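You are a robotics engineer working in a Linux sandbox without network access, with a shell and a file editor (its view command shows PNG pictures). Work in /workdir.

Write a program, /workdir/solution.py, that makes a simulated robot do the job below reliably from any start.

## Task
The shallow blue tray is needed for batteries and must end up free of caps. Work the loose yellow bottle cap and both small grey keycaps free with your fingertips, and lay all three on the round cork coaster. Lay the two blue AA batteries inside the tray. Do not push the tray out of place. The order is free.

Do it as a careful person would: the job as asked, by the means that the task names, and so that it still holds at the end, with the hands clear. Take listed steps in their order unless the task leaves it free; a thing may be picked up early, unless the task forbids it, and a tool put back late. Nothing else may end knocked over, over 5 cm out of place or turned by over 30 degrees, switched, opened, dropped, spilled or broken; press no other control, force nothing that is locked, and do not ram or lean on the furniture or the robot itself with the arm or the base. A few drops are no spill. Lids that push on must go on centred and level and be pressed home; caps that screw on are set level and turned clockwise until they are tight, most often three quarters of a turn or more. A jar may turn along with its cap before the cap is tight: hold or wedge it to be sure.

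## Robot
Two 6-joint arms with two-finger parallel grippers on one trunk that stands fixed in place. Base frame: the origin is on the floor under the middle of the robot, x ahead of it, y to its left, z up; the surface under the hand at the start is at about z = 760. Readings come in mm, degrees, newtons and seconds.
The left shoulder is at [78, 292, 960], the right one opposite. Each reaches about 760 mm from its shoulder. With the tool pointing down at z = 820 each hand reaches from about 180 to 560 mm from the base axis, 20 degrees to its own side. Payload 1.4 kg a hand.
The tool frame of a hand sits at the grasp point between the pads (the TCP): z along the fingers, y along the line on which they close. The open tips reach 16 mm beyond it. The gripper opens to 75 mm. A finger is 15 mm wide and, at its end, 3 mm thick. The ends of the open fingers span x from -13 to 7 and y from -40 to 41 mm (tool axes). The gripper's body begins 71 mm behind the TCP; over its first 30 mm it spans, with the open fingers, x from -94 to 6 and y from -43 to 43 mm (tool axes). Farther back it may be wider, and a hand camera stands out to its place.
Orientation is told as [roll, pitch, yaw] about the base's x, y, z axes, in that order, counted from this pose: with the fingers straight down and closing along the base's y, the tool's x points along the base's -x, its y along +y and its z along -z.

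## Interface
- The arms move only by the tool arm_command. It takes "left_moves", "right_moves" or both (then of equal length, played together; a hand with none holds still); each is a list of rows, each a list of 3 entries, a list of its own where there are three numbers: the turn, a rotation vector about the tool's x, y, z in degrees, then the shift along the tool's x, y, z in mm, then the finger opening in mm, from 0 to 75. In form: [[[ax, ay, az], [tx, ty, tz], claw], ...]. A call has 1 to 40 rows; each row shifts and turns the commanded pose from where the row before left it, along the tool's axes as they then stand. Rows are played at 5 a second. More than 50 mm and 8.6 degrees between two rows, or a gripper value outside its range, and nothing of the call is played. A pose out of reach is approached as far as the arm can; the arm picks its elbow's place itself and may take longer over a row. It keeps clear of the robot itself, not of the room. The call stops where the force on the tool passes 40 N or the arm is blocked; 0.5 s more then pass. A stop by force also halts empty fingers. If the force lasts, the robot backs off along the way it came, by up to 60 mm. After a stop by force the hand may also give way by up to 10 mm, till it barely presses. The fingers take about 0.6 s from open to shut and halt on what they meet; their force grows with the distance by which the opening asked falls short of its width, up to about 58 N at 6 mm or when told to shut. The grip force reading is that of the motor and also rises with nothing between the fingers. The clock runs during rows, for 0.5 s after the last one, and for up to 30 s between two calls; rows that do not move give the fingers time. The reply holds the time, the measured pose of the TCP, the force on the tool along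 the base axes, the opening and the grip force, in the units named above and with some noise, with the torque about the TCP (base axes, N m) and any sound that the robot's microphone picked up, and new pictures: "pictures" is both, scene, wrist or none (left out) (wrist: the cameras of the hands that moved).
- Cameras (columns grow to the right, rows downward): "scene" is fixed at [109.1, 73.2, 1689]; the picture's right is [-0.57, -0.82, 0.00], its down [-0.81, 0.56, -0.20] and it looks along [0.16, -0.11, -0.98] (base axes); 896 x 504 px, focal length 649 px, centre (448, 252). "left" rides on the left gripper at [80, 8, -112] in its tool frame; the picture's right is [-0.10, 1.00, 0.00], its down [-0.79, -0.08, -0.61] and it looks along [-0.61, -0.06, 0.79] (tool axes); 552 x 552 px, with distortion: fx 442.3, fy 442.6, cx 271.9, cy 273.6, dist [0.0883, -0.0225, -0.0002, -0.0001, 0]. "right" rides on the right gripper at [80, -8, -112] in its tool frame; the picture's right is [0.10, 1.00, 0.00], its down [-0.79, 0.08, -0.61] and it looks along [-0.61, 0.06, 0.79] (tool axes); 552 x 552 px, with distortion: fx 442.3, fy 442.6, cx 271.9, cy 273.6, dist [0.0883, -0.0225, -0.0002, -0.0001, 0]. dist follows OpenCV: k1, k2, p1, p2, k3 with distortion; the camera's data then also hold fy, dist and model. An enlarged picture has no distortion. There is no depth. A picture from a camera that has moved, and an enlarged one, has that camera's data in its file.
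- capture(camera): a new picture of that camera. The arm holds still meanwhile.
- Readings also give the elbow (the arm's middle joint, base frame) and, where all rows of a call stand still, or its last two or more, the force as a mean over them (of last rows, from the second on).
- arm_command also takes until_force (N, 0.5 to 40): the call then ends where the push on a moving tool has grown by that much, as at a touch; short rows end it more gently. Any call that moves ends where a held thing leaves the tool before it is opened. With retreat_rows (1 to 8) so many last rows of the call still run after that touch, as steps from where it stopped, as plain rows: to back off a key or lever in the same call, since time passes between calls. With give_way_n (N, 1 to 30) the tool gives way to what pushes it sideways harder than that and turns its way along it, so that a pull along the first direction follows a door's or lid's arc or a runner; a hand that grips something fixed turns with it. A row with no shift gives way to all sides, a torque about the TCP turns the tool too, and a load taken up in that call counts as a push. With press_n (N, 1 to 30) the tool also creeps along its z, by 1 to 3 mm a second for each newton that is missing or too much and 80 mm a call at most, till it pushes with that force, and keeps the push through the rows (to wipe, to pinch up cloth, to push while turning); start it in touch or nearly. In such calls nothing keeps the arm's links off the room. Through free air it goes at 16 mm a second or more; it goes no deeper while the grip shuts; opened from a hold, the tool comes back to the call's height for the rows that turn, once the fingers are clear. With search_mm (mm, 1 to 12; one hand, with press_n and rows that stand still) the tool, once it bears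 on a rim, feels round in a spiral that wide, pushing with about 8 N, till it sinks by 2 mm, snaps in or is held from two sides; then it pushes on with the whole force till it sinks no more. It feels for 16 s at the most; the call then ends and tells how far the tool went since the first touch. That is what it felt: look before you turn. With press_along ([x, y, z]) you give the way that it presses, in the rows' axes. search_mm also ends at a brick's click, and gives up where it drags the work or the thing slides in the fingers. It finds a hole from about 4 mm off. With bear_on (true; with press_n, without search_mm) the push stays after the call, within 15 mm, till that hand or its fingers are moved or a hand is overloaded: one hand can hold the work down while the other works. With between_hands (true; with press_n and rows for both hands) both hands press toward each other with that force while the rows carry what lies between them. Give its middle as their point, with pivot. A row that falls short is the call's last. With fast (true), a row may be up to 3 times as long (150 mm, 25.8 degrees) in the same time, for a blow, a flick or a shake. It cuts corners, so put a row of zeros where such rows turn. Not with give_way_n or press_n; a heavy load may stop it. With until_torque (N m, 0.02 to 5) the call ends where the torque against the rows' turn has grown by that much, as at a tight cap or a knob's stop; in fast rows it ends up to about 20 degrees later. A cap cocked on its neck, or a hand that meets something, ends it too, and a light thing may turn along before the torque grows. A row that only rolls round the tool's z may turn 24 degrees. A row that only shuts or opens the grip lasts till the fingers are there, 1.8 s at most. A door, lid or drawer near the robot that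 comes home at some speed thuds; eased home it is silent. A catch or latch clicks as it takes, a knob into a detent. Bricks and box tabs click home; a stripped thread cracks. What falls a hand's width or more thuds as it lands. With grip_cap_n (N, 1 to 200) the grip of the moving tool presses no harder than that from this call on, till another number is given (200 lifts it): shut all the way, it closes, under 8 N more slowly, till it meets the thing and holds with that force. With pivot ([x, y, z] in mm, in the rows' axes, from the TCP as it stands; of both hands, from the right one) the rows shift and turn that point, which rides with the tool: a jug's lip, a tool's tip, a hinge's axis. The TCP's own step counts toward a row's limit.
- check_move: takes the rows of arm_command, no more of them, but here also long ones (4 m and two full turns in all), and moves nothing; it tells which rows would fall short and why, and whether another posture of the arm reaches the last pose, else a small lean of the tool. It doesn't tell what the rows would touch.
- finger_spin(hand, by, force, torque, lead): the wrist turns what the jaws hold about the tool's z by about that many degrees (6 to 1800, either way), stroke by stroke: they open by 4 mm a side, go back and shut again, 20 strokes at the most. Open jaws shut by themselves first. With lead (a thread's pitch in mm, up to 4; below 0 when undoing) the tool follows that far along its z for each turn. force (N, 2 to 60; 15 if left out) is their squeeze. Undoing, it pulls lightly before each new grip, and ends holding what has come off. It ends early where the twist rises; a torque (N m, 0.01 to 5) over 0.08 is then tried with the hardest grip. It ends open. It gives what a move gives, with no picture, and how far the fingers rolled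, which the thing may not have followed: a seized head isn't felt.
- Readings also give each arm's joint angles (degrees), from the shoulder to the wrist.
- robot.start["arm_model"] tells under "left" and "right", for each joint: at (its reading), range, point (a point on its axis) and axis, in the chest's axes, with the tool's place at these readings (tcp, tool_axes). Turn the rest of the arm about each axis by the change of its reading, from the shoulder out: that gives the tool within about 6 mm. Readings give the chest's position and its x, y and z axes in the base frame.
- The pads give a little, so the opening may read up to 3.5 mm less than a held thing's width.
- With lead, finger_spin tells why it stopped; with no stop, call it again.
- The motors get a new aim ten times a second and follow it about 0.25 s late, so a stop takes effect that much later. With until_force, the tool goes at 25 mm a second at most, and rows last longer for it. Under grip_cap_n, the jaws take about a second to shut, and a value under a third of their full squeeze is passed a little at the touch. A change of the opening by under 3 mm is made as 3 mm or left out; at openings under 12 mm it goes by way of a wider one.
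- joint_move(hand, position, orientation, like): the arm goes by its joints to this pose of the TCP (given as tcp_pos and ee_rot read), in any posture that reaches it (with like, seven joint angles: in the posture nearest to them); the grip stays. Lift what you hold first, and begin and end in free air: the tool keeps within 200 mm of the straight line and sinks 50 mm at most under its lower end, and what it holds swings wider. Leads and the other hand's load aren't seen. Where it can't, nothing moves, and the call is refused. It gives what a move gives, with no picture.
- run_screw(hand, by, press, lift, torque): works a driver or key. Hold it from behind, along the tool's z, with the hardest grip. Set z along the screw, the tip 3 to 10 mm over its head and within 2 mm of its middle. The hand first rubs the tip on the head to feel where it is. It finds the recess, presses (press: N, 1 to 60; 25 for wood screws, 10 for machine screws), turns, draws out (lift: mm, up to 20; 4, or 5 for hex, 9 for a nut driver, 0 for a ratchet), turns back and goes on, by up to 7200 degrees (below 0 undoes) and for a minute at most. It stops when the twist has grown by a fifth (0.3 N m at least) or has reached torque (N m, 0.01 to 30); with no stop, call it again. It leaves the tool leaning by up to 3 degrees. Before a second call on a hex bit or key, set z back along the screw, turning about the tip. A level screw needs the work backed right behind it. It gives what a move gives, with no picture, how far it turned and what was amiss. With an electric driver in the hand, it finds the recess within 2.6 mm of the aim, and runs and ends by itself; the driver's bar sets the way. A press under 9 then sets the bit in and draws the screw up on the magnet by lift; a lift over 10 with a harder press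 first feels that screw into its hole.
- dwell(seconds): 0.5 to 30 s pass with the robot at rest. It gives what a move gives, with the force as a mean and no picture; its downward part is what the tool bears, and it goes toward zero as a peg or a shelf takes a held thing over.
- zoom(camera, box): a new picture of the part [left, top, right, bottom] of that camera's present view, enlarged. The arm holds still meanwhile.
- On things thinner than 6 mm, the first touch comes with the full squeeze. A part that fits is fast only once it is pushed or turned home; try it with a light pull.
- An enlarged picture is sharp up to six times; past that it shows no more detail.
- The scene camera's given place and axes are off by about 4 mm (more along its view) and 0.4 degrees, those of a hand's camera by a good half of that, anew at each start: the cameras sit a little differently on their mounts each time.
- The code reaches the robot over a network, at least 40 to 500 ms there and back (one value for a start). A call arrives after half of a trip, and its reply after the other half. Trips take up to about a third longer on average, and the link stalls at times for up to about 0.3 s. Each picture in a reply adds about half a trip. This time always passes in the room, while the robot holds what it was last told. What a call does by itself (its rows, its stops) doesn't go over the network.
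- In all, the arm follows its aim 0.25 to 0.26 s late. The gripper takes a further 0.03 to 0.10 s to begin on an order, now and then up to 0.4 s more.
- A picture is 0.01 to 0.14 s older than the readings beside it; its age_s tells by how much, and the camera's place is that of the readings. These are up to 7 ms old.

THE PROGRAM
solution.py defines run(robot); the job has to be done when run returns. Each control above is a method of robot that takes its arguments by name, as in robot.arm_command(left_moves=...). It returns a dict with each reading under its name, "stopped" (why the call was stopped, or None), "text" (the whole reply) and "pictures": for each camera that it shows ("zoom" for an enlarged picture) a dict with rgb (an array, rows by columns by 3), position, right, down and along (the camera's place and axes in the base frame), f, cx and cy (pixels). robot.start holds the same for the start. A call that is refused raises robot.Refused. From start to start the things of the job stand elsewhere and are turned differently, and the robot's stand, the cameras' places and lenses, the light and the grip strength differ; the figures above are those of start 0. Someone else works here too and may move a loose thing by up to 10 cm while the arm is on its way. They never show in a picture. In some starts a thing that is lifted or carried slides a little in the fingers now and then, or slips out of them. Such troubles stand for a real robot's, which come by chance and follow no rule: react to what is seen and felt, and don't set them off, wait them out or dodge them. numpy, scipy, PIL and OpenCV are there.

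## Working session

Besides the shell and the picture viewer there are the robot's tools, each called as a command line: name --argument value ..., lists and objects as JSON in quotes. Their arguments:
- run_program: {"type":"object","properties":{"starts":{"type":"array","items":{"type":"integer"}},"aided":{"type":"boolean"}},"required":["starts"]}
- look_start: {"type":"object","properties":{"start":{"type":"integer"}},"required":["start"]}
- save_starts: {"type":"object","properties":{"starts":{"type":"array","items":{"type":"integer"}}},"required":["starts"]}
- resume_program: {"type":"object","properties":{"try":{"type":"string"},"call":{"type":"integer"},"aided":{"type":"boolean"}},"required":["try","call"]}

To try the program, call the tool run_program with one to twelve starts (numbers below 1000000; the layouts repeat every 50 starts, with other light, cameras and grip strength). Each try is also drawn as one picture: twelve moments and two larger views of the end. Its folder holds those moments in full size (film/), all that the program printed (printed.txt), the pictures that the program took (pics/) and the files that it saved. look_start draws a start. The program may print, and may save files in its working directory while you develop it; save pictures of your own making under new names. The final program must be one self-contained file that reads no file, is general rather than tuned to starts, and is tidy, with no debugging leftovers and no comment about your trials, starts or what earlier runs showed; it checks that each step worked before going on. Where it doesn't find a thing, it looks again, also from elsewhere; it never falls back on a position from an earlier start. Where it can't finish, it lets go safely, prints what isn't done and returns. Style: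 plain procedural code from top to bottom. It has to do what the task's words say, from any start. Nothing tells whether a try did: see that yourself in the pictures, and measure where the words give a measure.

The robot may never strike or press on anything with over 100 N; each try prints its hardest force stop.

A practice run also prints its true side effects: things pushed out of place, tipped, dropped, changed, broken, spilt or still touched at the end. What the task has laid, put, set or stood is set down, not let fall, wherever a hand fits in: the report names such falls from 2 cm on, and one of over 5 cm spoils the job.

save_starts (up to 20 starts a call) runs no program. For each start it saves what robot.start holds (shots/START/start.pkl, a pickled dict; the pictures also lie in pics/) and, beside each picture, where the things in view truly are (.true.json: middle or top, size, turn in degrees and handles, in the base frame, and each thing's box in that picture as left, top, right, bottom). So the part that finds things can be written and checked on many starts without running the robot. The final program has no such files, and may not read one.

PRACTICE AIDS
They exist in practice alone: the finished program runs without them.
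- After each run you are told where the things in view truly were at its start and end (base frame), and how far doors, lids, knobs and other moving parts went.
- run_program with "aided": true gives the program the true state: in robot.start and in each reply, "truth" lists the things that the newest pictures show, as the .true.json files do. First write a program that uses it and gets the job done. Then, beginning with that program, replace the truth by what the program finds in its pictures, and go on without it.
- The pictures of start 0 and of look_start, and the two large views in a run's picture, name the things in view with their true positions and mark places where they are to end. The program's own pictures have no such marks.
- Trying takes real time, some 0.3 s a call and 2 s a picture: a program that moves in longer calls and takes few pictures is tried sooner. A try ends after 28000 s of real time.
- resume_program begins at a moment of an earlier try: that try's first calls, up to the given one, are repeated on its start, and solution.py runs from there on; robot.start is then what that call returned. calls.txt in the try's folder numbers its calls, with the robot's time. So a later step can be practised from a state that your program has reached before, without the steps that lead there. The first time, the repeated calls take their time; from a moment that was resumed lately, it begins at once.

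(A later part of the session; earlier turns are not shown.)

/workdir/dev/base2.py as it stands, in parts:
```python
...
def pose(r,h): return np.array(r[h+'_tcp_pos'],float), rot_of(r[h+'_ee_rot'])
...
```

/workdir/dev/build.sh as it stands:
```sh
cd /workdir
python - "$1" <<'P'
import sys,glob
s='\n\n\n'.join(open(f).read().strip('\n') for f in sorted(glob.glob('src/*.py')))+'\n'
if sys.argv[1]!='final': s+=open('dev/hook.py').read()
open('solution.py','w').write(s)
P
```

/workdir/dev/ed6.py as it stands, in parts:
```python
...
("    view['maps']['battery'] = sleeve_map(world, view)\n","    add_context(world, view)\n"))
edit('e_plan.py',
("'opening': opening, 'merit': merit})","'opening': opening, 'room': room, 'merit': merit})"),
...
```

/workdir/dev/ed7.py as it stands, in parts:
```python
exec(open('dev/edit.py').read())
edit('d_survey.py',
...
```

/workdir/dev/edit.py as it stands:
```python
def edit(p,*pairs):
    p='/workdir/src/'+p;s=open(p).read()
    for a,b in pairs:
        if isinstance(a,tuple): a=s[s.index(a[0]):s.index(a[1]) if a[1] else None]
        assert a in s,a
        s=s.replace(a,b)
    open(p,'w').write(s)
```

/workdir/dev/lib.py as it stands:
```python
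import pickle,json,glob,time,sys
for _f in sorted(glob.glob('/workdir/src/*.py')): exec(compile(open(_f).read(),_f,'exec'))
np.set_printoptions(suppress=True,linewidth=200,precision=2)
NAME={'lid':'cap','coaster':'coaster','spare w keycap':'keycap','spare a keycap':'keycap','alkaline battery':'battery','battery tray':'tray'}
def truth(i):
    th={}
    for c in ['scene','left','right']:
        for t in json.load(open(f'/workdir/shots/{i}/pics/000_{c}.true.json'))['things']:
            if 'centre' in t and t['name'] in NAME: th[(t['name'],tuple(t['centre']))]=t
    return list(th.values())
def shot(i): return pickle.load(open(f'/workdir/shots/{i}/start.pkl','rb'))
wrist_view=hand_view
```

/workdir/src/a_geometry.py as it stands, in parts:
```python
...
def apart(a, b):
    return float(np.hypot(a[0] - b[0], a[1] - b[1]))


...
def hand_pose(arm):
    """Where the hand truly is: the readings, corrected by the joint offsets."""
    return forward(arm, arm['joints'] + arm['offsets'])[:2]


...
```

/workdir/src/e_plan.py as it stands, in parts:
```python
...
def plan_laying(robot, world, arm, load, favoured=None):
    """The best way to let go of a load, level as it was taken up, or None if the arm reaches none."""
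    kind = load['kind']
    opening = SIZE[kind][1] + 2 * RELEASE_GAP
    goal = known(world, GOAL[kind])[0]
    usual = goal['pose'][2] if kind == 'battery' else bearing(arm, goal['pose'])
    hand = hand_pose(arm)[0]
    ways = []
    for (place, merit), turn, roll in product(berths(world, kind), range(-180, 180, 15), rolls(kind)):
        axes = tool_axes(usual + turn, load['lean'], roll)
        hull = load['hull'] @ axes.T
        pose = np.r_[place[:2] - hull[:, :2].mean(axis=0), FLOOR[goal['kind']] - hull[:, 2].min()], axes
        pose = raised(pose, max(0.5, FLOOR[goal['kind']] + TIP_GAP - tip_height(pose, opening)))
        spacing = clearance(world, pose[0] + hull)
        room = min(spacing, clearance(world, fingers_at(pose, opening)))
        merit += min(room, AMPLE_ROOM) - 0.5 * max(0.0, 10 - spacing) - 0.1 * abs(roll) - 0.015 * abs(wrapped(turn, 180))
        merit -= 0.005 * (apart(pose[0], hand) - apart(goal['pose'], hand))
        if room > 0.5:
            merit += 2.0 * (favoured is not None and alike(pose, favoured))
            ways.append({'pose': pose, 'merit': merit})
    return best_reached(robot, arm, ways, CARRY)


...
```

```bash
cd /workdir; export OMP_NUM_THREADS=1 OPENBLAS_NUM_THREADS=1; python dev/sm.py '020*' | cut -c1-900; grep -v ' move ' runs/020_start35/dev.txt | cut -c1-190 | head -90
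```

```text
020:29 V292 | capl33 g30.9/10.1 STOP@17(DROP cap 7 10) LAYX@18 Lcap | capl5 X@21 i | capl12 X@25 i | capl5 X@27 i | capl12 g0.0/0.9 r43.9/0.7 X@31 i Lcap | capl5 X@37 i | capl5 X@39 i | capl5 X@41 i | capl5 g0.0/1.3 r44.0/1.2 X@45 i Lcap | keyl19 g16.7/5.2 r15.3/10.4 Lcap | keyl26 X@96 Lcap | keyl33 g16.3/5.8 STOP@120(DROP keycap 9 10) LAYX@121 Lcap | keyl5 g14.8/8.6 STOP@146(DROP keycap 3 4) LAYX@146 Lcap | batr19 g13.6/-0.8 STOP@170(DROP battery 2 11) LAYX@171 Lcap | batr12 g13.8/-0.6 r13.8/6.8 Lcap | batr26 g13.4/-0.3 STOP@220(DROP battery 2 12) LAYX@221 Lcap | batr33 g13.4/1.1 r13.4/9.8 Lcap i i Lcap 
    w k: @0[515,-22,768] @121[432,117,770] @147[435,147,770]
020:32 V147 | capl26 g30.7/9.4 STOP@11(DROP cap 4 6) X@11 | capl19 g30.9/9.6 r30.9/13.4 i | keyl12 g16.4/6.3 STOP@18(DROP keycap 6 7) LAYX@19 i Lkey | keyl19 X@37 i | keyl33 g13.8/10.5 STOP@42(DROP keycap 11 12) LAYX@43 Lkey | batr19 g13.5/0.9 STOP@59(DROP battery 2 5) LAYX@60 Lbat | batr19 g13.5/-1.1 r13.5/6.5 i | batr26 g13.5/0.4 r13.5/6.7 i i i Lkey | keyr40 X@97 i Lkey i i i Lkey 
    lid: @0[500,-25,770] @12[496,-24,770] @16[496,122,772] 
    bat: @0[415,-73,767] @0[383,-252,767] @60[416,-70,767] @66[501,-22,771] @70[499,19,771]
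020:33 V71 | capl26 g31.1/10.8 STOP@10(DROP cap 6 11) LAYX@11 Lcap i Lkey | capl19 g31.6/12.7 STOP@38(DROP cap 2 12) LAYX@39 i | capl26 X@42 | capl33 g32.1/8.6 STOP@45(DROP cap 3 4) LAYX@45 | keyl19 g16.7/5.5 r16.2/10.3 i | keyl19 g14.3/9.5 STOP@52(DROP keycap 4 8) LAYX@53 | keyl12 g16.7/0.7 STOP@56(DROP keycap 3 5) LAYX@57 | keyl19 g16.7/1.2 r16.7/10.3 i | batr5 g13.8/-0.2 r13.8/9.4 i | batr12 g13.6/-0.6 r13.6/8.5 i i tray@39[4, -2, -1] 
    w k: @0[465,-22,768] @39[470,-25,768] @50[457,105,770] 
    a k: @0[435,-22,768] @11[429,-44,768] @39[433,-47,768] @53[431,25,764] @57[427,44,764] @62[428,125,770]
020:34 V54 | capl19 X@12 i i | capl19 X@15 | capl12 g30.9/7.5 STOP@17(DROP cap 8 12) LAYX@18 | capl5 g30.9/-1.4 STOP@21(DROP cap 3 6) LAYX@22 | capl5 g30.9/-1.4 r30.9/10.1 i | keyl5 g15.6/7.2 r15.6/10.4 i | keyl19 g15.3/7.3 STOP@33(DROP keycap 2 12) LAYX@34 | keyl5 g15.6/7.1 r15.6/10.2 i | batr5 X@40 i | batr5 g13.6/1.6 STOP@43(DROP battery 4 7) LAYX@44 | batr5 g13.6/-1.0 r13.6/8.6 i | batr5r8 g13.6/1.3 r13.6/7.2 i i 
    lid: @0[400,-75,770] @18[371,59,766] @22[373,68,766] @27[356,166,772] 
    bat: @0[423,-147,767] @0[412,-327,767] @44[420,-121,767] @49[400,-72,771] @53[401,-31,771]
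020:35 V172 | capl33 g30.8/13.0 STOP@11(DROP cap 2 4) LAYX@11 i | keyl19 g16.7/5.6 STOP@15(DROP keycap 11 12) LAYX@16 Lkey | keyl26 g15.5/8.0 r15.5/11.5 i | keyr40 X@38 i Lkey | batr12 g13.7/-1.2 STOP@66(DROP battery 5 9) LAYX@67 Lkey | batr12 g13.7/-1.5 r13.7/9.2 Lkey | batr19 g13.5/0.9 STOP@121(DROP battery 4 6) LAYX@122 Lkey i i Lkey 
    bat: @0[474,-168,767] @0[530,-319,767] @67[493,-134,767] @96[506,-73,771] @122[498,-94,771] @122[506,-9,771]
> leads tray
< leads [[501.0, -42.0], [655.0, 334.0], [659.0, 199.0]]
 V0 r G tra[489,-35,94]*
 V1 r G tra[504,-48,2]*
 V2 r G tra[490,-45,0]* cap[490,-70,0]* key[505,-17,1]* key[475,-17,0]*
 V3 r G tra[488,-43,0]* cap[488,-68,0]* key[503,-15,89]* key[473,-14,0]*
 V4 l G tra[496,-52,0]*
 V5 l G tra[496,-52,0]* bat[471,-170,-52]* cap[497,-77,0]* key[481,-24,-1]* key[512,-24,0]*
 V6 l G tra[498,-52,0]* bat[472,-173,-53]* cap[498,-78,0]* key[483,-24,1]* key[513,-24,1]*
> leads coaster
< leads [[476.0, 219.0]]
 V7 l - tra[498,-52,0] bat[472,-173,-53] cap[498,-78,0] key[483,-24,1] key[513,-24,1] coa[469,210,0]*
> leads battery
< leads [[468.0, -160.0], [534.0, -308.0], [659.0, 152.0]]
 V8 r - tra[498,-52,0] bat[472,-173,-53] cap[498,-78,0] key[483,-24,1] key[513,-24,1] coa[469,210,0] bat[519,-319,70]*
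> take cap left yaw -80 lean 33 open 43.5 merit 4.8
 V9 l G tra[494,-54,0]* bat[468,-174,-53]* cap[494,-79,0]* key[480,-25,1] key[510,-26,0] coa[466,208,0] bat[516,-321,70]
 V10 l G tra[491,-53,1]* bat[466,-174,-52] cap[492,-80,0]* key[477,-25,1]? key[506,-25,1]? coa[461,209,0] bat[515,-320,70]
  fingers 0.0 -> 30.8 8.9 shift [ 1.7 -0.6  2.2] tips 13.0
< take True
> lay
 V11 l - tra[491,-53,1] bat[466,-174,-52] key[477,-25,1]? key[506,-25,1]? coa[464,214,0]* bat[515,-320,70]
   !! DROP cap 2 4
< lay False
> let_go
< let_go None
 V12 l - tra[491,-53,1] bat[466,-174,-52] key[477,-25,1]? key[506,-25,1]? coa[466,216,0]* bat[515,-320,70] cap[470,192,0]*
> inspect keycap
 V13 l G tra[496,-50,0]* bat[471,-169,-51]* key[481,-22,5]* key[511,-22,2]* coa[472,219,0] bat[518,-317,70] cap[476,196,0]
< inspect None
> take keycap left yaw 5 lean 19 open 24.0 merit 4.7
 V14 l G tra[495,-51,0]* bat[471,-170,-51] key[480,-23,-1]* key[510,-23,89]* coa[470,218,0] bat[518,-318,70] cap[475,194,0]
 V15 l G tra[495,-52,0]* bat[470,-171,-51] key[480,-24,0]* key[510,-24,-1]* coa[471,217,0] bat[517,-319,70] cap[475,194,0]
  fingers 0.0 -> 16.7 8.1 shift [ 0.1  0.7 -1.4] tips 5.6
< take True
> lay
   !! DROP keycap 11 12
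 V16 l - tra[495,-52,0] bat[470,-171,-51] key[510,-24,-1] coa[471,210,0]* bat[517,-319,70] cap[472,189,0]*
< lay False
> let_go
< let_go None
 V17 l - tra[495,-52,0] bat[470,-171,-51] key[510,-24,-1] coa[468,215,0]* bat[517,-319,70] cap[473,191,0]*
> leads keycap
< leads [[516.0, -22.0], [480.0, 234.0], [621.0, 382.0], [645.0, 388.0]]
 V18 l - tra[495,-52,0] bat[470,-171,-51] key[510,-24,-1] coa[468,212,0]* bat[517,-319,70] cap[472,189,0]*
 V19 l - tra[495,-52,0] bat[470,-171,-51] key[510,-24,-1] coa[468,212,0] bat[517,-319,70] cap[472,189,0]
 V20 l - tra[495,-52,0] bat[470,-171,-51] key[510,-24,-1] coa[468,212,0] bat[517,-319,70] cap[472,189,0]
 V21 l - tra[495,-52,0] bat[470,-171,-51] key[510,-24,-1] coa[468,212,0] bat[517,-319,70] cap[472,189,0]
 V22 l - tra[495,-52,0] bat[470,-171,-51] key[510,-24,-1] coa[471,215,0]* bat[517,-319,70] cap[471,194,0]*
 V23 l G tra[497,-48,1]* bat[473,-167,-51] key[513,-21,1]* coa[472,219,0] bat[520,-315,70] cap[472,198,0]
 V24 l - tra[497,-48,1]? bat[473,-167,-51] key[512,-22,2]* coa[470,211,0]* bat[520,-315,70] cap[473,187,0]*
 V25 l - tra[497,-48,1]? bat[473,-167,-51] key[512,-22,2] coa[470,211,0] bat[520,-315,70] cap[473,187,0]
 V26 l - tra[497,-48,1]? bat[473,-167,-51] key[512,-22,2] coa[470,211,0] bat[520,-315,70] cap[473,187,0]
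 V27 l - tra[497,-48,1]? bat[473,-167,-51] key[512,-22,2] coa[470,211,0] bat[520,-315,70] cap[473,187,0]
 V28 l - tra[497,-48,1]? bat[473,-167,-51] key[512,-22,2] coa[473,214,0]* bat[520,-315,70] cap[474,189,0]*
 V29 l - tra[497,-48,1]? bat[473,-167,-51] key[512,-22,2] coa[473,214,0] bat[520,-315,70] cap[474,189,0]
 V30 l - tra[497,-48,1]? bat[473,-167,-51] key[512,-22,2] coa[473,214,0] bat[520,-315,70] cap[474,189,0]
 V31 r G tra[490,-44,0]* bat[465,-163,-52] key[506,-16,0]* coa[469,217,-1] bat[511,-312,69] cap[469,193,-1]
 V32 r G tra[491,-44,0]* bat[464,-163,-52]* key[506,-16,89]* coa[469,218,0] bat[512,-311,70] cap[469,193,0]
 V33 r - tra[491,-44,0] bat[464,-163,-52] key[506,-16,89] coa[469,218,0] bat[512,-311,70] cap[469,193,0] key[696,-215,-3]*
> take keycap left yaw -1 lean 26 open 24.0 merit 4.7
 V34 l G tra[495,-53,0]* bat[470,-172,-51] key[510,-25,0]* coa[471,209,0] bat[518,-320,70] cap[472,184,0] key[702,-222,-3]
 V35 l G tra[496,-51,1]* bat[471,-170,-51] key[511,-23,0]* coa[471,210,0] bat[519,-318,70] cap[472,186,0] key[703,-220,-2]
  fingers 0.0 -> 15.5 12.2 shift [-0.3  0.  -0.4] tips 8.0
< take True
> lay
 V36 l - tra[496,-51,1] bat[471,-170,-51] coa[471,210,0]* bat[519,-318,70] cap[472,189,0]* key[703,-220,-2]
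  fingers 25.0 -> 25.4 0.0 shift [-0.1  0.1  0.3] tips 11.5
< lay True
> inspect keycap
 V37 l - tra[496,-51,1] bat[471,-170,-51] coa[467,211,0]* bat[519,-318,70] cap[471,188,0]* key[703,-220,-2] key[479,230,-11]*
< inspect None
> take keycap right yaw -2 lean 40 open 25.0 merit 3.5
 V38 r - tra[496,-51,1] bat[471,-170,-51] coa[467,211,0] bat[519,-318,70] cap[471,188,0] key[703,-220,-2]? key[479,230,-11]
< take False
> let_go
< let_go None
> inspect keycap
 V39 r - tra[496,-51,1] bat[471,-170,-51] coa[467,211,0] bat[519,-318,70] cap[471,188,0] key[703,-220,-2]? key[479,230,-11]
 V40 r - tra[496,-51,1] bat[471,-170,-51] coa[467,211,0] bat[519,-318,70] cap[471,188,0] key[703,-220,-2]? key[479,230,-11]
< inspect None
 V41 r - tra[496,-51,1] bat[471,-170,-51] coa[467,211,0] bat[519,-318,70] cap[471,188,0] key[479,230,-11]
> leads keycap
< leads [[484.0, 239.0], [621.0, 382.0], [641.0, 145.0], [645.0, 388.0]]
 V42 l - tra[496,-51,1] bat[471,-170,-51] coa[467,211,0] bat[519,-318,70] cap[471,188,0] key[479,230,-11]
 V43 l - tra[496,-51,1] bat[471,-170,-51] coa[467,211,0] bat[519,-318,70] cap[471,188,0] key[479,230,-11]
 V44 l - tra[496,-51,1] bat[471,-170,-51] coa[467,211,0] bat[519,-318,70] cap[471,188,0] key[479,230,-11]
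 V45 r - tra[496,-51,1] bat[471,-170,-51] coa[467,211,0] bat[519,-318,70] cap[471,188,0] key[479,230,-11]
 V46 r - tra[496,-51,1] bat[471,-170,-51] coa[467,211,0] bat[519,-318,70] cap[471,188,0] key[479,230,-11]
 V47 r - tra[496,-51,1] bat[471,-170,-51] coa[467,211,0] bat[519,-322,70]* cap[471,188,0] key[479,230,-11]
```

```bash
cd /workdir; export OMP_NUM_THREADS=1 OPENBLAS_NUM_THREADS=1; cat > dev/ed8.py <<'E'
exec(open('dev/edit.py').read())
edit('e_plan.py',
("    hand = hand_pose(arm)[0]\n    ways = []","    source = load['taken_at'][0]\n    ways = []"),
("        merit -= 0.005 * (apart(pose[0], hand) - apart(goal['pose'], hand))\n","        merit += 0.02 * (apart(place, source) - apart(goal['pose'], source) - 30)\n"),
('''    """The best way to let go of a load, level as it was taken up, or None if the arm reaches none."""''',
'''    """The best way to let go of a load, level as it was taken up, or None if the arm reaches none.

    The far side is filled first, so that nothing has to be carried over what lies there already.
    """'''))
E
python dev/ed8.py; grep -v ' move ' runs/020_start29/dev.txt | cut -c1-170 | sed -n 14,75p;  python dev/show.py 020_start29:19 020_start29:20 020_start29:21 020_start29:29 020_start29:30 020_start29:44
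```

```text
< leads [[648.0, 181.0], [570.0, -314.0], [659.0, 168.0]]
 V8 l - tra[508,-53,0] cap[508,-79,0] key[493,-25,1] key[523,-25,0] coa[461,153,0]
 V9 r - tra[508,-53,0] cap[508,-79,0] key[493,-25,1] key[523,-25,0] coa[461,153,0] bat[566,-296,-52]*
 V10 l - tra[508,-53,0] cap[508,-79,0] key[493,-25,1] key[523,-25,0] coa[461,153,0] bat[566,-296,-52]
 V11 r G tra[510,-49,-1]* cap[510,-74,0]* key[496,-21,-1]* key[526,-21,90]* coa[465,157,0] bat[567,-293,-52]
 V12 r - tra[510,-49,-1] cap[510,-74,0] key[496,-21,-1] key[526,-21,90] coa[465,157,0] bat[567,-293,-52]
 V13 r - tra[510,-49,-1] cap[510,-74,0] key[496,-21,-1] key[526,-21,90] coa[465,157,0] bat[569,-302,-52]*
 V14 r G tra[511,-49,-1]* cap[511,-73,0]* key[497,-20,-1]* key[527,-21,-1]* coa[466,157,0] bat[569,-302,-53]
 V15 r - tra[511,-49,-1] cap[511,-73,0] key[497,-20,-1] key[527,-21,-1] coa[466,157,0] bat[569,-302,-53] bat[336,-221,-72]*
> take cap left yaw -70 lean 33 open 43.5 merit 5.0
 V16 l G tra[505,-55,0]* cap[505,-81,0]* key[491,-26,0] key[521,-26,0] coa[458,151,0] bat[566,-307,-52] bat[332,-229,-71]
 V17 l G tra[505,-55,0]* cap[505,-81,0]* key[491,-26,0] key[521,-26,0] coa[458,151,0] bat[566,-307,-52] bat[332,-229,-71]
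  fingers 0.0 -> 30.9 10.6 shift [-0.5 -0.4 -1.1] tips 10.1
< take True
> lay
   !! DROP cap 7 10
 V18 l - tra[505,-55,0] key[492,-22,0]* key[522,-22,6]* coa[458,151,0] bat[566,-307,-52] bat[332,-229,-71]
< lay False
> let_go
< let_go None
 V19 l G tra[505,-52,0]* key[491,-25,1]* key[521,-25,91]* coa[457,153,0] bat[568,-304,-52] bat[333,-227,-71]
> leads cap
< leads [[478.0, 36.0]]
 V20 l G tra[508,-56,0]* key[494,-28,1]* key[524,-28,90]* coa[461,150,0] bat[569,-308,-52] bat[335,-230,-71] cap[488,36,0]*
> take cap left yaw -140 lean 5 open 43.5 merit 5.8
 V21 l G tra[506,-52,0]* key[490,-25,0]* key[520,-25,89]* coa[459,153,0] bat[567,-304,-52] bat[333,-226,-71] cap[487,39,0]?
< take False
> let_go
< let_go None
> inspect cap
 V22 l G tra[509,-53,0]* key[494,-24,1]* key[525,-25,1]* coa[461,153,0] bat[571,-304,-52] bat[336,-227,-71] cap[490,39,0]*
< inspect None
> take cap left yaw 0 lean 12 open 43.5 merit 5.6
 V23 l G tra[507,-52,0]* key[493,-23,1]* key[523,-23,2]* coa[459,153,1] bat[570,-304,-52] bat[335,-228,-71] cap[489,44,0]*
 V24 l - tra[507,-52,0] key[493,-23,1]* key[523,-23,3]* coa[459,153,1] bat[570,-304,-52] bat[335,-228,-71] cap[489,44,0]?
 V25 l G tra[508,-52,0]* key[494,-23,1]* key[524,-24,2]* coa[460,153,1] bat[572,-304,-51] bat[337,-228,-71] cap[490,44,0]?
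< take False
> let_go
< let_go None
> inspect cap
 V26 l G tra[506,-55,0]* key[492,-27,1]* key[522,-27,1]* coa[459,151,0] bat[567,-307,-52] bat[333,-229,-71] cap[487,36,0]*
< inspect None
> take cap left yaw 70 lean 5 open 43.5 merit 5.8
 V27 l G tra[506,-51,0]* key[491,-23,1] key[521,-24,1] coa[462,152,0]* bat[567,-303,-52] bat[333,-226,-71] cap[487,40,0]?
< take False
> let_go
< let_go None
> inspect cap
 V28 l G tra[507,-55,0]* key[493,-27,90]* key[523,-27,91]* coa[464,149,0] bat[568,-307,-52] bat[334,-229,-71] cap[488,37,0]*
< inspect None
> take cap left yaw 10 lean 12 open 43.5 merit 5.6
 V29 l G tra[508,-55,0]* key[493,-22,1]* key[524,-23,2]* coa[463,148,0] bat[571,-307,-52] bat[336,-231,-71] cap[490,45,0]*
 V30 l - tra[508,-55,0] key[493,-23,1]* key[524,-23,1]* coa[463,148,0] bat[571,-307,-52] bat[336,-231,-71] cap[490,45,0]?
 V31 l - tra[508,-55,0] key[494,-23,1]* key[524,-23,1]* coa[463,148,0] bat[571,-307,-52] bat[336,-231,-71] cap[491,45,0]*
  fingers 0.0 -> 0.0 39.3 shift [ 0.2 -0.6  0.6] tips 0.9
  fingers 43.5 -> 43.2 0.0 shift [ 3.3 -6.   0.6] tips 0.7
< take False
> let_go
< let_go None
> inspect cap
 V32 l G tra[507,-55,0]* key[493,-27,91]* key[523,-27,91]* coa[464,149,0] bat[568,-307,-52] bat[334,-228,-71] cap[491,45,-1]?
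 V33 l G tra[507,-54,0]* key[493,-25,2]* key[523,-25,2]* coa[463,151,0]* bat[569,-305,-52] bat[335,-228,-71] cap[491,46,0]?
020_start29:19 cap[486, 38, 0] q0.60 s0.76 a1.00 v1.00; key[521, -25, 91] q0.88 s0.61 a1.00 v1.00; key[491, -25, 1] q0.88 s0.60 a1.00 v1.00
020_start29:20 cap[488, 36, 0] q0.68 s0.78 a1.00 v1.00; key[524, -28, 90] q0.90 s0.65 a1.00 v1.00; key[494, -28, 1] q0.88 s0.61 a1.00 v1.00
020_start29:21 key[520, -25, 89] q0.93 s0.77 a0.96 v1.00; key[490, -25, 0] q0.91 s0.64 a0.76 v0.95
020_start29:29 cap[490, 45, 0] q0.48 s0.71 a1.00 v1.00; key[524, -23, 2] q0.87 s0.72 a1.00 v1.00; key[493, -22, 1] q0.82 s0.69 a1.00 v1.00
020_start29:30 key[524, -23, 1] q0.86 s0.71 a1.00 v1.00; key[493, -23, 1] q0.86 s0.74 a1.00 v1.00
020_start29:44 
```

View /workdir/dev/v.png

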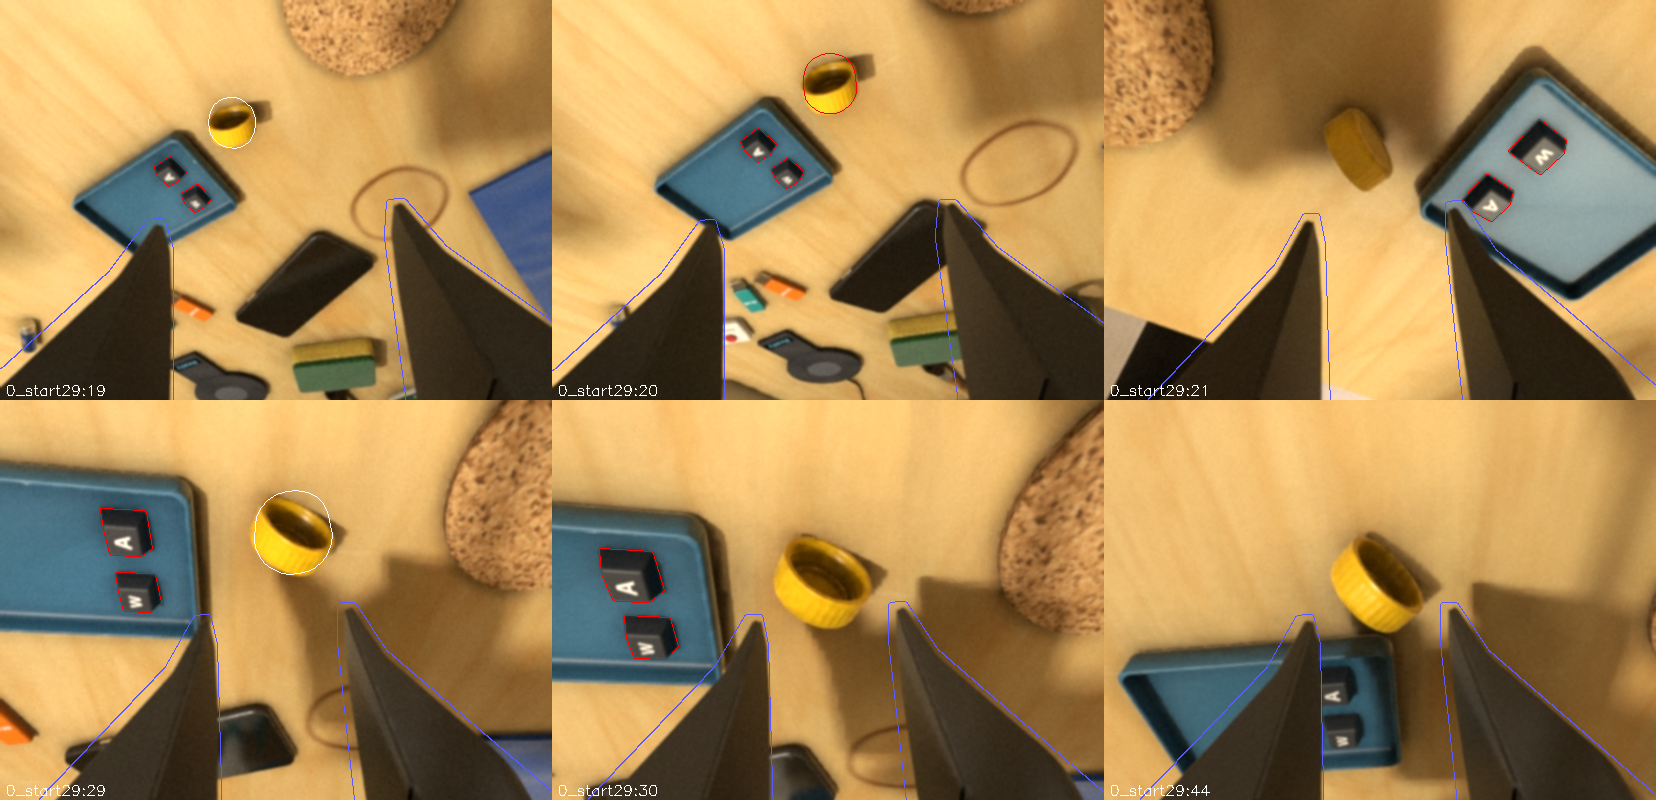

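```bash
cd /workdir; bash dev/build.sh dev; python -c "import ast;ast.parse(open('solution.py').read())"
```

```text
(no output)
```

run_program --starts '[36,37,38,39,118,120,122,135]' --aided true

```text
start 36: the program ran to its end; ended at 275 s after 158 calls; force stops 0; side effects: none; picture: runs/021_start36/film.png
truly, at the start (base frame, mm): lid middle [500.0, -25.0, 770.0], turned 180.0 degrees; coaster middle [384.0, 213.0, 763.0], turned -108.0 degrees; spare w keycap middle [515.0, 28.0, 768.0], turned 180.0 degrees; spare a keycap middle [485.0, 28.0, 768.0], turned 180.0 degrees; alkaline battery middle [540.0, -151.0, 767.0], turned -75.0 degrees; battery tray top [500.0, 0.0, 763.0], turned 180.0 degrees; alkaline battery middle [409.0, -93.0, 767.0], turned 57.0 degrees; battery tray middle [500.0, 0.0, 767.0], turned 180.0 degrees; mobile phone middle [665.0, 37.0, 764.0], turned -156.0 degrees; orange memory stick middle [622.0, -73.0, 764.0], turned -76.0 degrees; teal memory stick middle [614.0, -110.0, 764.0], turned -108.0 degrees; remote dim key middle [632.0, -238.0, 771.0], slid to -0.0 (shut 0.0, open 2.0); light strip remote middle [640.0, -205.0, 765.0], turned 180.0 degrees; remote colour key middle [645.0, -207.0, 771.0], slid to -0.0 (shut 0.0, open 2.0); remote power key middle [657.0, -177.0, 771.0], slid to -0.0 (shut 0.0, open 2.0)
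truly, at the end (base frame, mm): lid middle [374.0, 233.0, 772.0], turned -105.0 degrees; coaster middle [384.0, 213.0, 763.0], turned -108.0 degrees; spare w keycap middle [375.0, 195.0, 770.0], turned 178.0 degrees; spare a keycap middle [407.0, 214.0, 770.0], turned 166.0 degrees; alkaline battery middle [504.0, -21.0, 771.0], turned 0.0 degrees; battery tray top [500.0, 0.0, 763.0], turned 180.0 degrees; alkaline battery middle [503.0, 21.0, 771.0], turned 0.0 degrees; remote dim key middle [632.0, -238.0, 771.0], slid to -0.0 (shut 0.0, open 2.0)
truly, parts that move: remote dim key slides from 0 (shut) to 2 (open) mm: -0 at the start, -0 to -0 on the way, -0 at the end; remote colour key slides from 0 (shut) to 2 (open) mm: -0 at the start, -0 to -0 on the way, -0 at the end; remote power key slides from 0 (shut) to 2 (open) mm: -0 at the start, -0 to -0 on the way, -0 at the end
Done.

start 37: the program ran to its end; ended at 304 s after 183 calls; force stops 0; side effects: none; picture: runs/021_start37/film.png
truly, at the start (base frame, mm): lid middle [450.0, -25.0, 770.0], turned 180.0 degrees; coaster middle [317.0, 93.0, 763.0], turned -166.0 degrees; spare w keycap middle [465.0, 28.0, 768.0], turned 180.0 degrees; spare a keycap middle [435.0, 28.0, 768.0], turned 180.0 degrees; alkaline battery middle [421.0, -235.0, 767.0], turned -12.0 degrees; battery tray top [450.0, 0.0, 763.0], turned 180.0 degrees; alkaline battery middle [490.0, -173.0, 767.0], turned 30.0 degrees; remote dim key middle [582.0, -238.0, 771.0], slid to -0.0 (shut 0.0, open 2.0); battery tray middle [450.0, 0.0, 767.0], turned 180.0 degrees; light strip remote middle [590.0, -205.0, 765.0], turned 180.0 degrees; remote colour key middle [595.0, -207.0, 771.0],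 slid to -0.0 (shut 0.0, open 2.0); teal memory stick middle [564.0, -110.0, 764.0], turned -108.0 degrees; remote power key middle [607.0, -177.0, 771.0], slid to -0.0 (shut 0.0, open 2.0); orange memory stick middle [572.0, -73.0, 764.0], turned -76.0 degrees; mobile phone middle [615.0, 37.0, 764.0], turned -156.0 degrees; spare drive middle [609.0, -493.0, 763.0], turned 22.0 degrees
truly, at the end (base frame, mm): lid middle [305.0, 114.0, 772.0], turned -118.0 degrees; coaster middle [317.0, 93.0, 763.0], turned -166.0 degrees; spare w keycap middle [307.0, 69.0, 770.0], turned 140.0 degrees; spare a keycap middle [339.0, 94.0, 770.0], turned 139.0 degrees; alkaline battery middle [450.0, -29.0, 771.0], turned 0.0 degrees; battery tray top [450.0, 0.0, 763.0], turned 180.0 degrees; alkaline battery middle [453.0, 22.0, 771.0], turned 0.0 degrees; remote dim key middle [582.0, -238.0, 771.0], slid to -0.0 (shut 0.0, open 2.0); light strip remote middle [590.0, -205.0, 765.0], turned 180.0 degrees; remote colour key middle [595.0, -207.0, 771.0], slid to -0.0 (shut 0.0, open 2.0); battery tray middle [450.0, 0.0, 767.0], turned 180.0 degrees; teal memory stick middle [564.0, -110.0, 764.0], turned -108.0 degrees
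truly, parts that move: remote dim key slides from 0 (shut) to 2 (open) mm: -0 at the start, -0 to -0 on the way, -0 at the end; remote colour key slides from 0 (shut) to 2 (open) mm: -0 at the start, -0 to -0 on the way, -0 at the end; remote power key slides from 0 (shut) to 2 (open) mm: -0 at the start, -0 to -0 on the way, -0 at the end
Done.

start 38: the program ran to its end; ended at 288 s after 185 calls; force stops 0; side effects: none; picture: runs/021_start38/film.png
truly, at the start (base frame, mm): lid middle [450.0, 25.0, 770.0], turned 180.0 degrees; coaster middle [340.0, 279.0, 763.0], turned -164.0 degrees; spare w keycap middle [465.0, 78.0, 768.0], turned 180.0 degrees; spare a keycap middle [435.0, 78.0, 768.0], turned 180.0 degrees; alkaline battery middle [520.0, -172.0, 767.0], turned -115.0 degrees; battery tray top [450.0, 50.0, 763.0], turned 180.0 degrees; alkaline battery middle [287.0, -115.0, 767.0], turned -121.0 degrees; battery tray middle [450.0, 50.0, 767.0], turned 180.0 degrees; remote dim key middle [582.0, -188.0, 771.0], slid to -0.0 (shut 0.0, open 2.0); teal memory stick middle [564.0, -60.0, 764.0], turned -108.0 degrees; light strip remote middle [590.0, -155.0, 765.0], turned 180.0 degrees; remote colour key middle [595.0, -157.0, 771.0], slid to -0.0 (shut 0.0, open 2.0); remote power key middle [607.0, -127.0, 771.0], slid to -0.0 (shut 0.0, open 2.0); orange memory stick middle [572.0, -23.0, 764.0], turned -76.0 degrees; mobile phone middle [615.0, 87.0, 764.0], turned -156.0 degrees; wireless charging pad middle [722.0, -100.0, 764.0], turned 180.0 degrees
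truly, at the end (base frame, mm): lid middle [330.0, 300.0, 772.0], turned -94.0 degrees; coaster middle [340.0, 279.0, 763.0], turned -164.0 degrees; spare w keycap middle [325.0, 261.0, 770.0], turned 176.0 degrees; spare a keycap middle [363.0, 280.0, 770.0], turned 174.0 degrees; alkaline battery middle [451.0, 71.0, 771.0], turned -150.0 degrees; battery tray top [450.0, 50.0, 763.0], turned 180.0 degrees; alkaline battery middle [448.0, 22.0, 771.0], turned 180.0 degrees; battery tray middle [450.0, 50.0, 767.0], turned 180.0 degrees; remote dim key middle [582.0, -188.0, 771.0], slid to -0.0 (shut 0.0, open 2.0)
truly, parts that move: remote dim key slides from 0 (shut) to 2 (open) mm: -0 at the start, -0 to -0 on the way, -0 at the end; remote colour key slides from 0 (shut) to 2 (open) mm: -0 at the start, -0 to -0 on the way, -0 at the end; remote power key slides from 0 (shut) to 2 (open) mm: -0 at the start, -0 to -0 on the way, -0 at the end
Done.

start 39: the program ran to its end; ended at 279 s after 183 calls; force stops 0; side effects: none; picture: runs/021_start39/film.png
truly, at the start (base frame, mm): lid middle [400.0, -75.0, 770.0], turned 180.0 degrees; coaster middle [384.0, 225.0, 763.0], turned 54.0 degrees; spare w keycap middle [415.0, -22.0, 768.0], turned 180.0 degrees; spare a keycap middle [385.0, -22.0, 768.0], turned 180.0 degrees; alkaline battery middle [416.0, -310.0, 767.0], turned -47.0 degrees; battery tray top [400.0, -50.0, 763.0], turned 180.0 degrees; alkaline battery middle [271.0, -338.0, 767.0], turned -177.0 degrees; remote dim key middle [532.0, -288.0, 771.0], slid to -0.0 (shut 0.0, open 2.0); battery tray middle [400.0, -50.0, 767.0], turned 180.0 degrees; remote colour key middle [545.0, -257.0, 771.0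], slid to -0.0 (shut 0.0, open 2.0); light strip remote middle [540.0, -255.0, 765.0], turned 180.0 degrees; remote power key middle [557.0, -226.0, 771.0], slid to -0.0 (shut 0.0, open 2.0); teal memory stick middle [514.0, -160.0, 764.0], turned -108.0 degrees; orange memory stick middle [522.0, -123.0, 764.0], turned -76.0 degrees; spare drive middle [559.0, -543.0, 763.0], turned 22.0 degrees; mobile phone middle [565.0, -13.0, 764.0], turned -156.0 degrees
truly, at the end (base frame, mm): lid middle [375.0, 243.0, 772.0], turned -103.0 degrees; coaster middle [384.0, 225.0, 763.0], turned 54.0 degrees; spare w keycap middle [402.0, 232.0, 770.0], turned 164.0 degrees; spare a keycap middle [371.0, 207.0, 770.0], turned 123.0 degrees; alkaline battery middle [401.0, -29.0, 771.0], turned 0.0 degrees; battery tray top [400.0, -50.0, 763.0], turned 180.0 degrees; alkaline battery middle [399.0, -76.0, 771.0], turned 180.0 degrees; remote dim key middle [532.0, -288.0, 771.0], slid to -0.0 (shut 0.0, open 2.0); battery tray middle [400.0, -50.0, 767.0], turned 180.0 degrees; light strip remote middle [540.0, -255.0, 765.0], turned 180.0 degrees; remote colour key middle [545.0, -257.0, 771.0], slid to -0.0 (shut 0.0, open 2.0); teal memory stick middle [514.0, -160.0, 764.0], turned -108.0 degrees; remote power key middle [557.0, -226.0, 771.0], slid to -0.0 (shut 0.0, open 2.0); orange memory stick middle [522.0, -123.0, 764.0], turned -76.0 degrees
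truly, parts that move: remote dim key slides from 0 (shut) to 2 (open) mm: -0 at the start, -0 to -0 on the way, -0 at the end; remote colour key slides from 0 (shut) to 2 (open) mm: -0 at the start, -0 to -0 on the way, -0 at the end; remote power key slides from 0 (shut) to 2 (open) mm: -0 at the start, -0 to -0 on the way, -0 at the end
Done.

start 118: the program ran to its end; ended at 312 s after 204 calls; force stops 0; side effects: none; picture: runs/021_start118/film.png
truly, at the start (base frame, mm): lid middle [400.0, -75.0, 770.0], turned 180.0 degrees; coaster middle [311.0, 106.0, 763.0], turned 152.0 degrees; spare w keycap middle [415.0, -22.0, 768.0], turned 180.0 degrees; spare a keycap middle [385.0, -22.0, 768.0], turned 180.0 degrees; alkaline battery middle [401.0, -302.0, 767.0], turned 101.0 degrees; battery tray top [400.0, -50.0, 763.0], turned 180.0 degrees; alkaline battery middle [230.0, -234.0, 767.0], turned -50.0 degrees; battery tray middle [400.0, -50.0, 767.0], turned 180.0 degrees; mobile phone middle [565.0, -13.0, 764.0], turned -156.0 degrees; orange memory stick middle [522.0, -123.0, 764.0], turned -76.0 degrees; teal memory stick middle [514.0, -160.0, 764.0], turned -108.0 degrees; light strip remote middle [540.0, -255.0, 765.0], turned 180.0 degrees; remote colour key middle [545.0, -257.0, 771.0], slid to -0.0 (shut 0.0, open 2.0); remote power key middle [557.0, -226.0, 771.0], slid to -0.0 (shut 0.0, open 2.0); sponge middle [700.0, -45.0, 776.0]; microfibre cloth middle [643.0, 295.0, 763.0], its own corners [[749.0, 430.0, 763.0], [511.0, 401.0, 763.0], [536.0, 160.0, 764.0], [779.0, 188.0, 764.0]], 100% lying open
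truly, at the end (base frame, mm): lid middle [298.0, 126.0, 772.0], turned -118.0 degrees; coaster middle [311.0, 106.0, 763.0], turned 152.0 degrees; spare w keycap middle [299.0, 86.0, 770.0], turned 140.0 degrees; spare a keycap middle [332.0, 110.0, 770.0], turned -127.0 degrees; alkaline battery middle [398.0, -35.0, 771.0], turned -179.0 degrees; battery tray top [398.0, -50.0, 763.0], turned -180.0 degrees; alkaline battery middle [399.0, -70.0, 771.0], turned 1.0 degrees; remote dim key middle [532.0, -288.0, 771.0], slid to -0.0 (shut 0.0, open 2.0); battery tray middle [398.0, -50.0, 767.0], turned -180.0 degrees; light strip remote middle [540.0, -255.0, 765.0], turned 180.0 degrees; remote colour key middle [545.0, -257.0, 771.0], slid to -0.0 (shut 0.0, open 2.0); teal memory stick middle [514.0, -160.0, 764.0], turned -108.0 degrees; remote power key middle [557.0, -226.0, 771.0], slid to -0.0 (shut 0.0, open 2.0); orange memory stick middle [522.0, -123.0, 764.0], turned -76.0 degrees
truly, parts that move: remote colour key slides from 0 (shut) to 2 (open) mm: -0 at the start, -0 to -0 on the way, -0 at the end; remote power key slides from 0 (shut) to 2 (open) mm: -0 at the start, -0 to -0 on the way, -0 at the end; remote dim key slides from 0 (shut) to 2 (open) mm: -0 at the start, -0 to -0 on the way, -0 at the end
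Done.

start 120: the program ran to its end; ended at 321 s after 225 calls; force stops 0; side effects: none; picture: runs/021_start120/film.png
truly, at the start (base frame, mm): lid middle [400.0, -25.0, 770.0], turned 180.0 degrees; coaster middle [363.0, 226.0, 763.0], turned -78.0 degrees; spare w keycap middle [415.0, 28.0, 768.0], turned 180.0 degrees; spare a keycap middle [385.0, 28.0, 768.0], turned 180.0 degrees; alkaline battery middle [300.0, -76.0, 767.0], turned 66.0 degrees; battery tray top [400.0, 0.0, 763.0], turned 180.0 degrees; alkaline battery middle [221.0, -71.0, 767.0], turned -82.0 degrees; battery tray middle [400.0, 0.0, 767.0], turned 180.0 degrees; teal memory stick middle [514.0, -110.0, 764.0], turned -108.0 degrees; orange memory stick middle [522.0, -73.0, 764.0], turned -76.0 degrees; light strip remote middle [540.0, -205.0, 765.0], turned 180.0 degrees; remote colour key middle [545.0, -207.0, 771.0], slid to -0.0 (shut 0.0, open 2.0); remote power key middle [557.0, -176.0, 771.0], slid to -0.0 (shut 0.0, open 2.0); mobile phone middle [565.0, 37.0, 764.0], turned -156.0 degrees; wireless charging pad middle [672.0, -150.0, 764.0], turned 180.0 degrees
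truly, at the end (base frame, mm): lid middle [348.0, 248.0, 772.0], turned -104.0 degrees; coaster middle [363.0, 226.0, 763.0], turned -78.0 degrees; spare w keycap middle [351.0, 208.0, 770.0], turned 166.0 degrees; spare a keycap middle [386.0, 228.0, 770.0], turned 168.0 degrees; alkaline battery middle [405.0, 18.0, 771.0], turned 0.0 degrees; battery tray top [400.0, 0.0, 763.0], turned 180.0 degrees; alkaline battery middle [406.0, -22.0, 771.0], turned -180.0 degrees; remote dim key middle [532.0, -238.0, 771.0], slid to -0.0 (shut 0.0, open 2.0); remote colour key middle [545.0, -207.0, 771.0], slid to -0.0 (shut 0.0, open 2.0); light strip remote middle [540.0, -205.0, 765.0], turned 180.0 degrees; remote power key middle [557.0, -176.0, 771.0], slid to -0.0 (shut 0.0, open 2.0); teal memory stick middle [514.0, -110.0, 764.0], turned -108.0 degrees; battery tray middle [400.0, 0.0, 767.0], turned 180.0 degrees; orange memory stick middle [522.0, -73.0, 764.0], turned -76.0 degrees
truly, parts that move: remote colour key slides from 0 (shut) to 2 (open) mm: -0 at the start, -0 to -0 on the way, -0 at the end; remote power key slides from 0 (shut) to 2 (open) mm: -0 at the start, -0 to -0 on the way, -0 at the end; remote dim key slides from 0 (shut) to 2 (open) mm: -0 at the start, -0 to -0 on the way, -0 at the end
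Done.

start 122: the program ran to its end; ended at 306 s after 207 calls; force stops 0; side effects: none; picture: runs/021_start122/film.png
truly, at the start (base frame, mm): lid middle [450.0, 25.0, 770.0], turned 180.0 degrees; coaster middle [363.0, 294.0, 763.0], turned 129.0 degrees; spare w keycap middle [465.0, 78.0, 768.0], turned 180.0 degrees; spare a keycap middle [435.0, 78.0, 768.0], turned 180.0 degrees; alkaline battery middle [478.0, -152.0, 767.0], turned -38.0 degrees; battery tray top [450.0, 50.0, 763.0], turned 180.0 degrees; alkaline battery middle [267.0, -67.0, 767.0], turned -142.0 degrees; battery tray middle [450.0, 50.0, 767.0], turned 180.0 degrees; mobile phone middle [615.0, 87.0, 764.0], turned -156.0 degrees; teal memory stick middle [564.0, -60.0, 764.0], turned -108.0 degrees; remote dim key middle [582.0, -188.0, 771.0], slid to -0.0 (shut 0.0, open 2.0); orange memory stick middle [572.0, -23.0, 764.0], turned -76.0 degrees; light strip remote middle [590.0, -155.0, 765.0], turned 180.0 degrees; remote colour key middle [595.0, -157.0, 771.0], slid to -0.0 (shut 0.0, open 2.0); remote power key middle [607.0, -127.0, 771.0], slid to -0.0 (shut 0.0, open 2.0); microfibre cloth middle [693.0, 395.0, 763.0], its own corners [[799.0, 530.0, 763.0], [561.0, 501.0, 763.0], [586.0, 260.0, 764.0], [829.0, 288.0, 764.0]], 100% lying open
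truly, at the end (base frame, mm): lid middle [349.0, 312.0, 772.0], turned -98.0 degrees; coaster middle [363.0, 294.0, 763.0], turned 129.0 degrees; spare w keycap middle [350.0, 274.0, 770.0], turned 134.0 degrees; spare a keycap middle [387.0, 293.0, 770.0], turned 179.0 degrees; alkaline battery middle [456.0, 67.0, 771.0], turned 0.0 degrees; battery tray top [450.0, 50.0, 763.0], turned -180.0 degrees; alkaline battery middle [466.0, 29.0, 777.0], turned 179.0 degrees; battery tray middle [450.0, 50.0, 767.0], turned -180.0 degrees; remote dim key middle [582.0, -188.0, 771.0], slid to -0.0 (shut 0.0, open 2.0)
truly, parts that move: remote dim key slides from 0 (shut) to 2 (open) mm: -0 at the start, -0 to -0 on the way, -0 at the end; remote colour key slides from 0 (shut) to 2 (open) mm: -0 at the start, -0 to -0 on the way, -0 at the end; remote power key slides from 0 (shut) to 2 (open) mm: -0 at the start, -0 to -0 on the way, -0 at the end
Not done: 1 battery not brought to the tray

start 135: the program ran to its end; ended at 273 s after 161 calls; force stops 0; side effects: none; picture: runs/021_start135/film.png
truly, at the start (base frame, mm): lid middle [500.0, -75.0, 770.0], turned 180.0 degrees; coaster middle [475.0, 211.0, 763.0], turned -108.0 degrees; spare w keycap middle [515.0, -22.0, 768.0], turned 180.0 degrees; spare a keycap middle [485.0, -22.0, 768.0], turned 180.0 degrees; alkaline battery middle [474.0, -168.0, 767.0], turned 128.0 degrees; battery tray top [500.0, -50.0, 763.0], turned 180.0 degrees; alkaline battery middle [530.0, -319.0, 767.0], turned 70.0 degrees; battery tray middle [500.0, -50.0, 767.0], turned 180.0 degrees; teal memory stick middle [614.0, -160.0, 764.0], turned -108.0 degrees; remote dim key middle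 [632.0, -288.0, 771.0], slid to -0.0 (shut 0.0, open 2.0); light strip remote middle [640.0, -255.0, 765.0], turned 180.0 degrees; remote colour key middle [645.0, -257.0, 771.0], slid to -0.0 (shut 0.0, open 2.0); orange memory stick middle [622.0, -123.0, 764.0], turned -76.0 degrees; remote power key middle [657.0, -227.0, 771.0], slid to -0.0 (shut 0.0, open 2.0); mobile phone middle [665.0, -13.0, 764.0], turned -156.0 degrees
truly, at the end (base frame, mm): lid middle [463.0, 231.0, 772.0], turned -102.0 degrees; coaster middle [475.0, 211.0, 763.0], turned -108.0 degrees; spare w keycap middle [461.0, 192.0, 770.0], turned -178.0 degrees; spare a keycap middle [496.0, 214.0, 770.0], turned 166.0 degrees; alkaline battery middle [500.0, -30.0, 771.0], turned 180.0 degrees; battery tray top [500.0, -52.0, 763.0], turned -180.0 degrees; alkaline battery middle [510.0, -75.0, 771.0], turned 1.0 degrees; battery tray middle [500.0, -52.0, 767.0], turned -180.0 degrees; remote dim key middle [632.0, -288.0, 771.0], slid to -0.0 (shut 0.0, open 2.0)
truly, parts that move: remote dim key slides from 0 (shut) to 2 (open) mm: -0 at the start, -0 to -0 on the way, -0 at the end; remote colour key slides from 0 (shut) to 2 (open) mm: -0 at the start, -0 to -0 on the way, -0 at the end; remote power key slides from 0 (shut) to 2 (open) mm: -0 at the start, -0 to -0 on the way, -0 at the end
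Done.
```

```bash
cd /workdir; python dev/sm.py '021*' | cut -c1-700
```

```text
021:118 V37 | capl19 g30.8/9.4 r30.8/11.4 i | keyl5 X@16 i | keyl19 g15.4/8.0 r15.4/11.6 i | keyl12 g16.6/5.5 r16.6/9.5 i | batr5 g13.7/-3.9 r13.7/7.5 i | batr5 g13.7/-2.5 r13.7/8.0 i i tray@26[-2, 0, 0] 
    a k: @0[385,-22,768] @15[395,-67,768] @27[332,110,770]
021:120 V30 | capl5 g31.1/9.7 r31.1/13.8 i | keyl5 g15.2/7.0 r15.2/10.9 i i | keyl19 g14.8/8.8 r14.8/11.4 i | batr5 g13.7/0.6 r13.7/10.3 i | batr40r8 g13.3/1.9 r13.3/10.3 i i
021:122 V35 | capl5 g31.1/9.5 r30.8/13.2 i | keyl5 g15.9/8.7 r15.9/12.4 i | keyl19 g16.6/6.5 r16.3/9.8 i | batr26 g13.6/-0.1 r13.3/8.5 i | batr19 STOP@29(None ght hand out of reach, approached as far as the a) X@29 i | batr12 g13.6/0.3 r13.6/11.9 i i
021:135 V33 | capl40 g31.0/10.1 r31.0/14.3 i i | keyl19 g16.6/5.4 r16.6/7.4 i | keyl26 g15.0/8.9 r13.8/10.8 i | batr19 g13.6/3.3 r13.6/8.9 i | batr12 g13.6/-2.0 r13.6/11.6 i i tray@18[0, -2, 0]
021:36 V31 | capl26 g31.1/8.6 r31.1/12.5 i | keyl12 g15.9/6.4 r15.9/10.0 i | keyl26 g15.3/8.4 r15.3/12.8 i | batr26 g13.7/0.3 r13.7/8.0 i | batr19 g13.7/-1.1 r13.7/8.4 i i
021:37 V36 | capl19 g30.8/10.8 r30.8/13.8 i i | keyl5 X@15 i | keyl19 g15.0/9.3 r15.0/12.8 i | keyl12 g16.5/5.6 r16.5/10.6 i | batr19 g13.6/-0.4 r13.6/8.7 i | batr5 g13.9/-1.5 r13.9/6.1 i i 
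    a k: @0[435,28,768] @15[446,-16,768] @26[339,94,770]
021:38 V36 | capl12 g31.1/6.9 r31.1/11.0 i | keyl5 g15.2/7.7 r15.2/12.7 i | keyl19 g14.8/9.1 r14.8/12.1 i | batr26 g13.7/-0.1 r13.3/7.5 i | batr19 g13.7/-1.5 r13.7/6.3 i i
021:39 V38 | capl12 g31.0/11.0 r31.0/14.1 i | keyl19 g15.5/7.6 r15.5/11.0 i | keyl5 g15.1/7.8 r15.1/11.0 i | batr5 g13.7/-1.3 r13.7/7.8 i | batr5 g13.9/0.1 r13.9/9.1 i i
```

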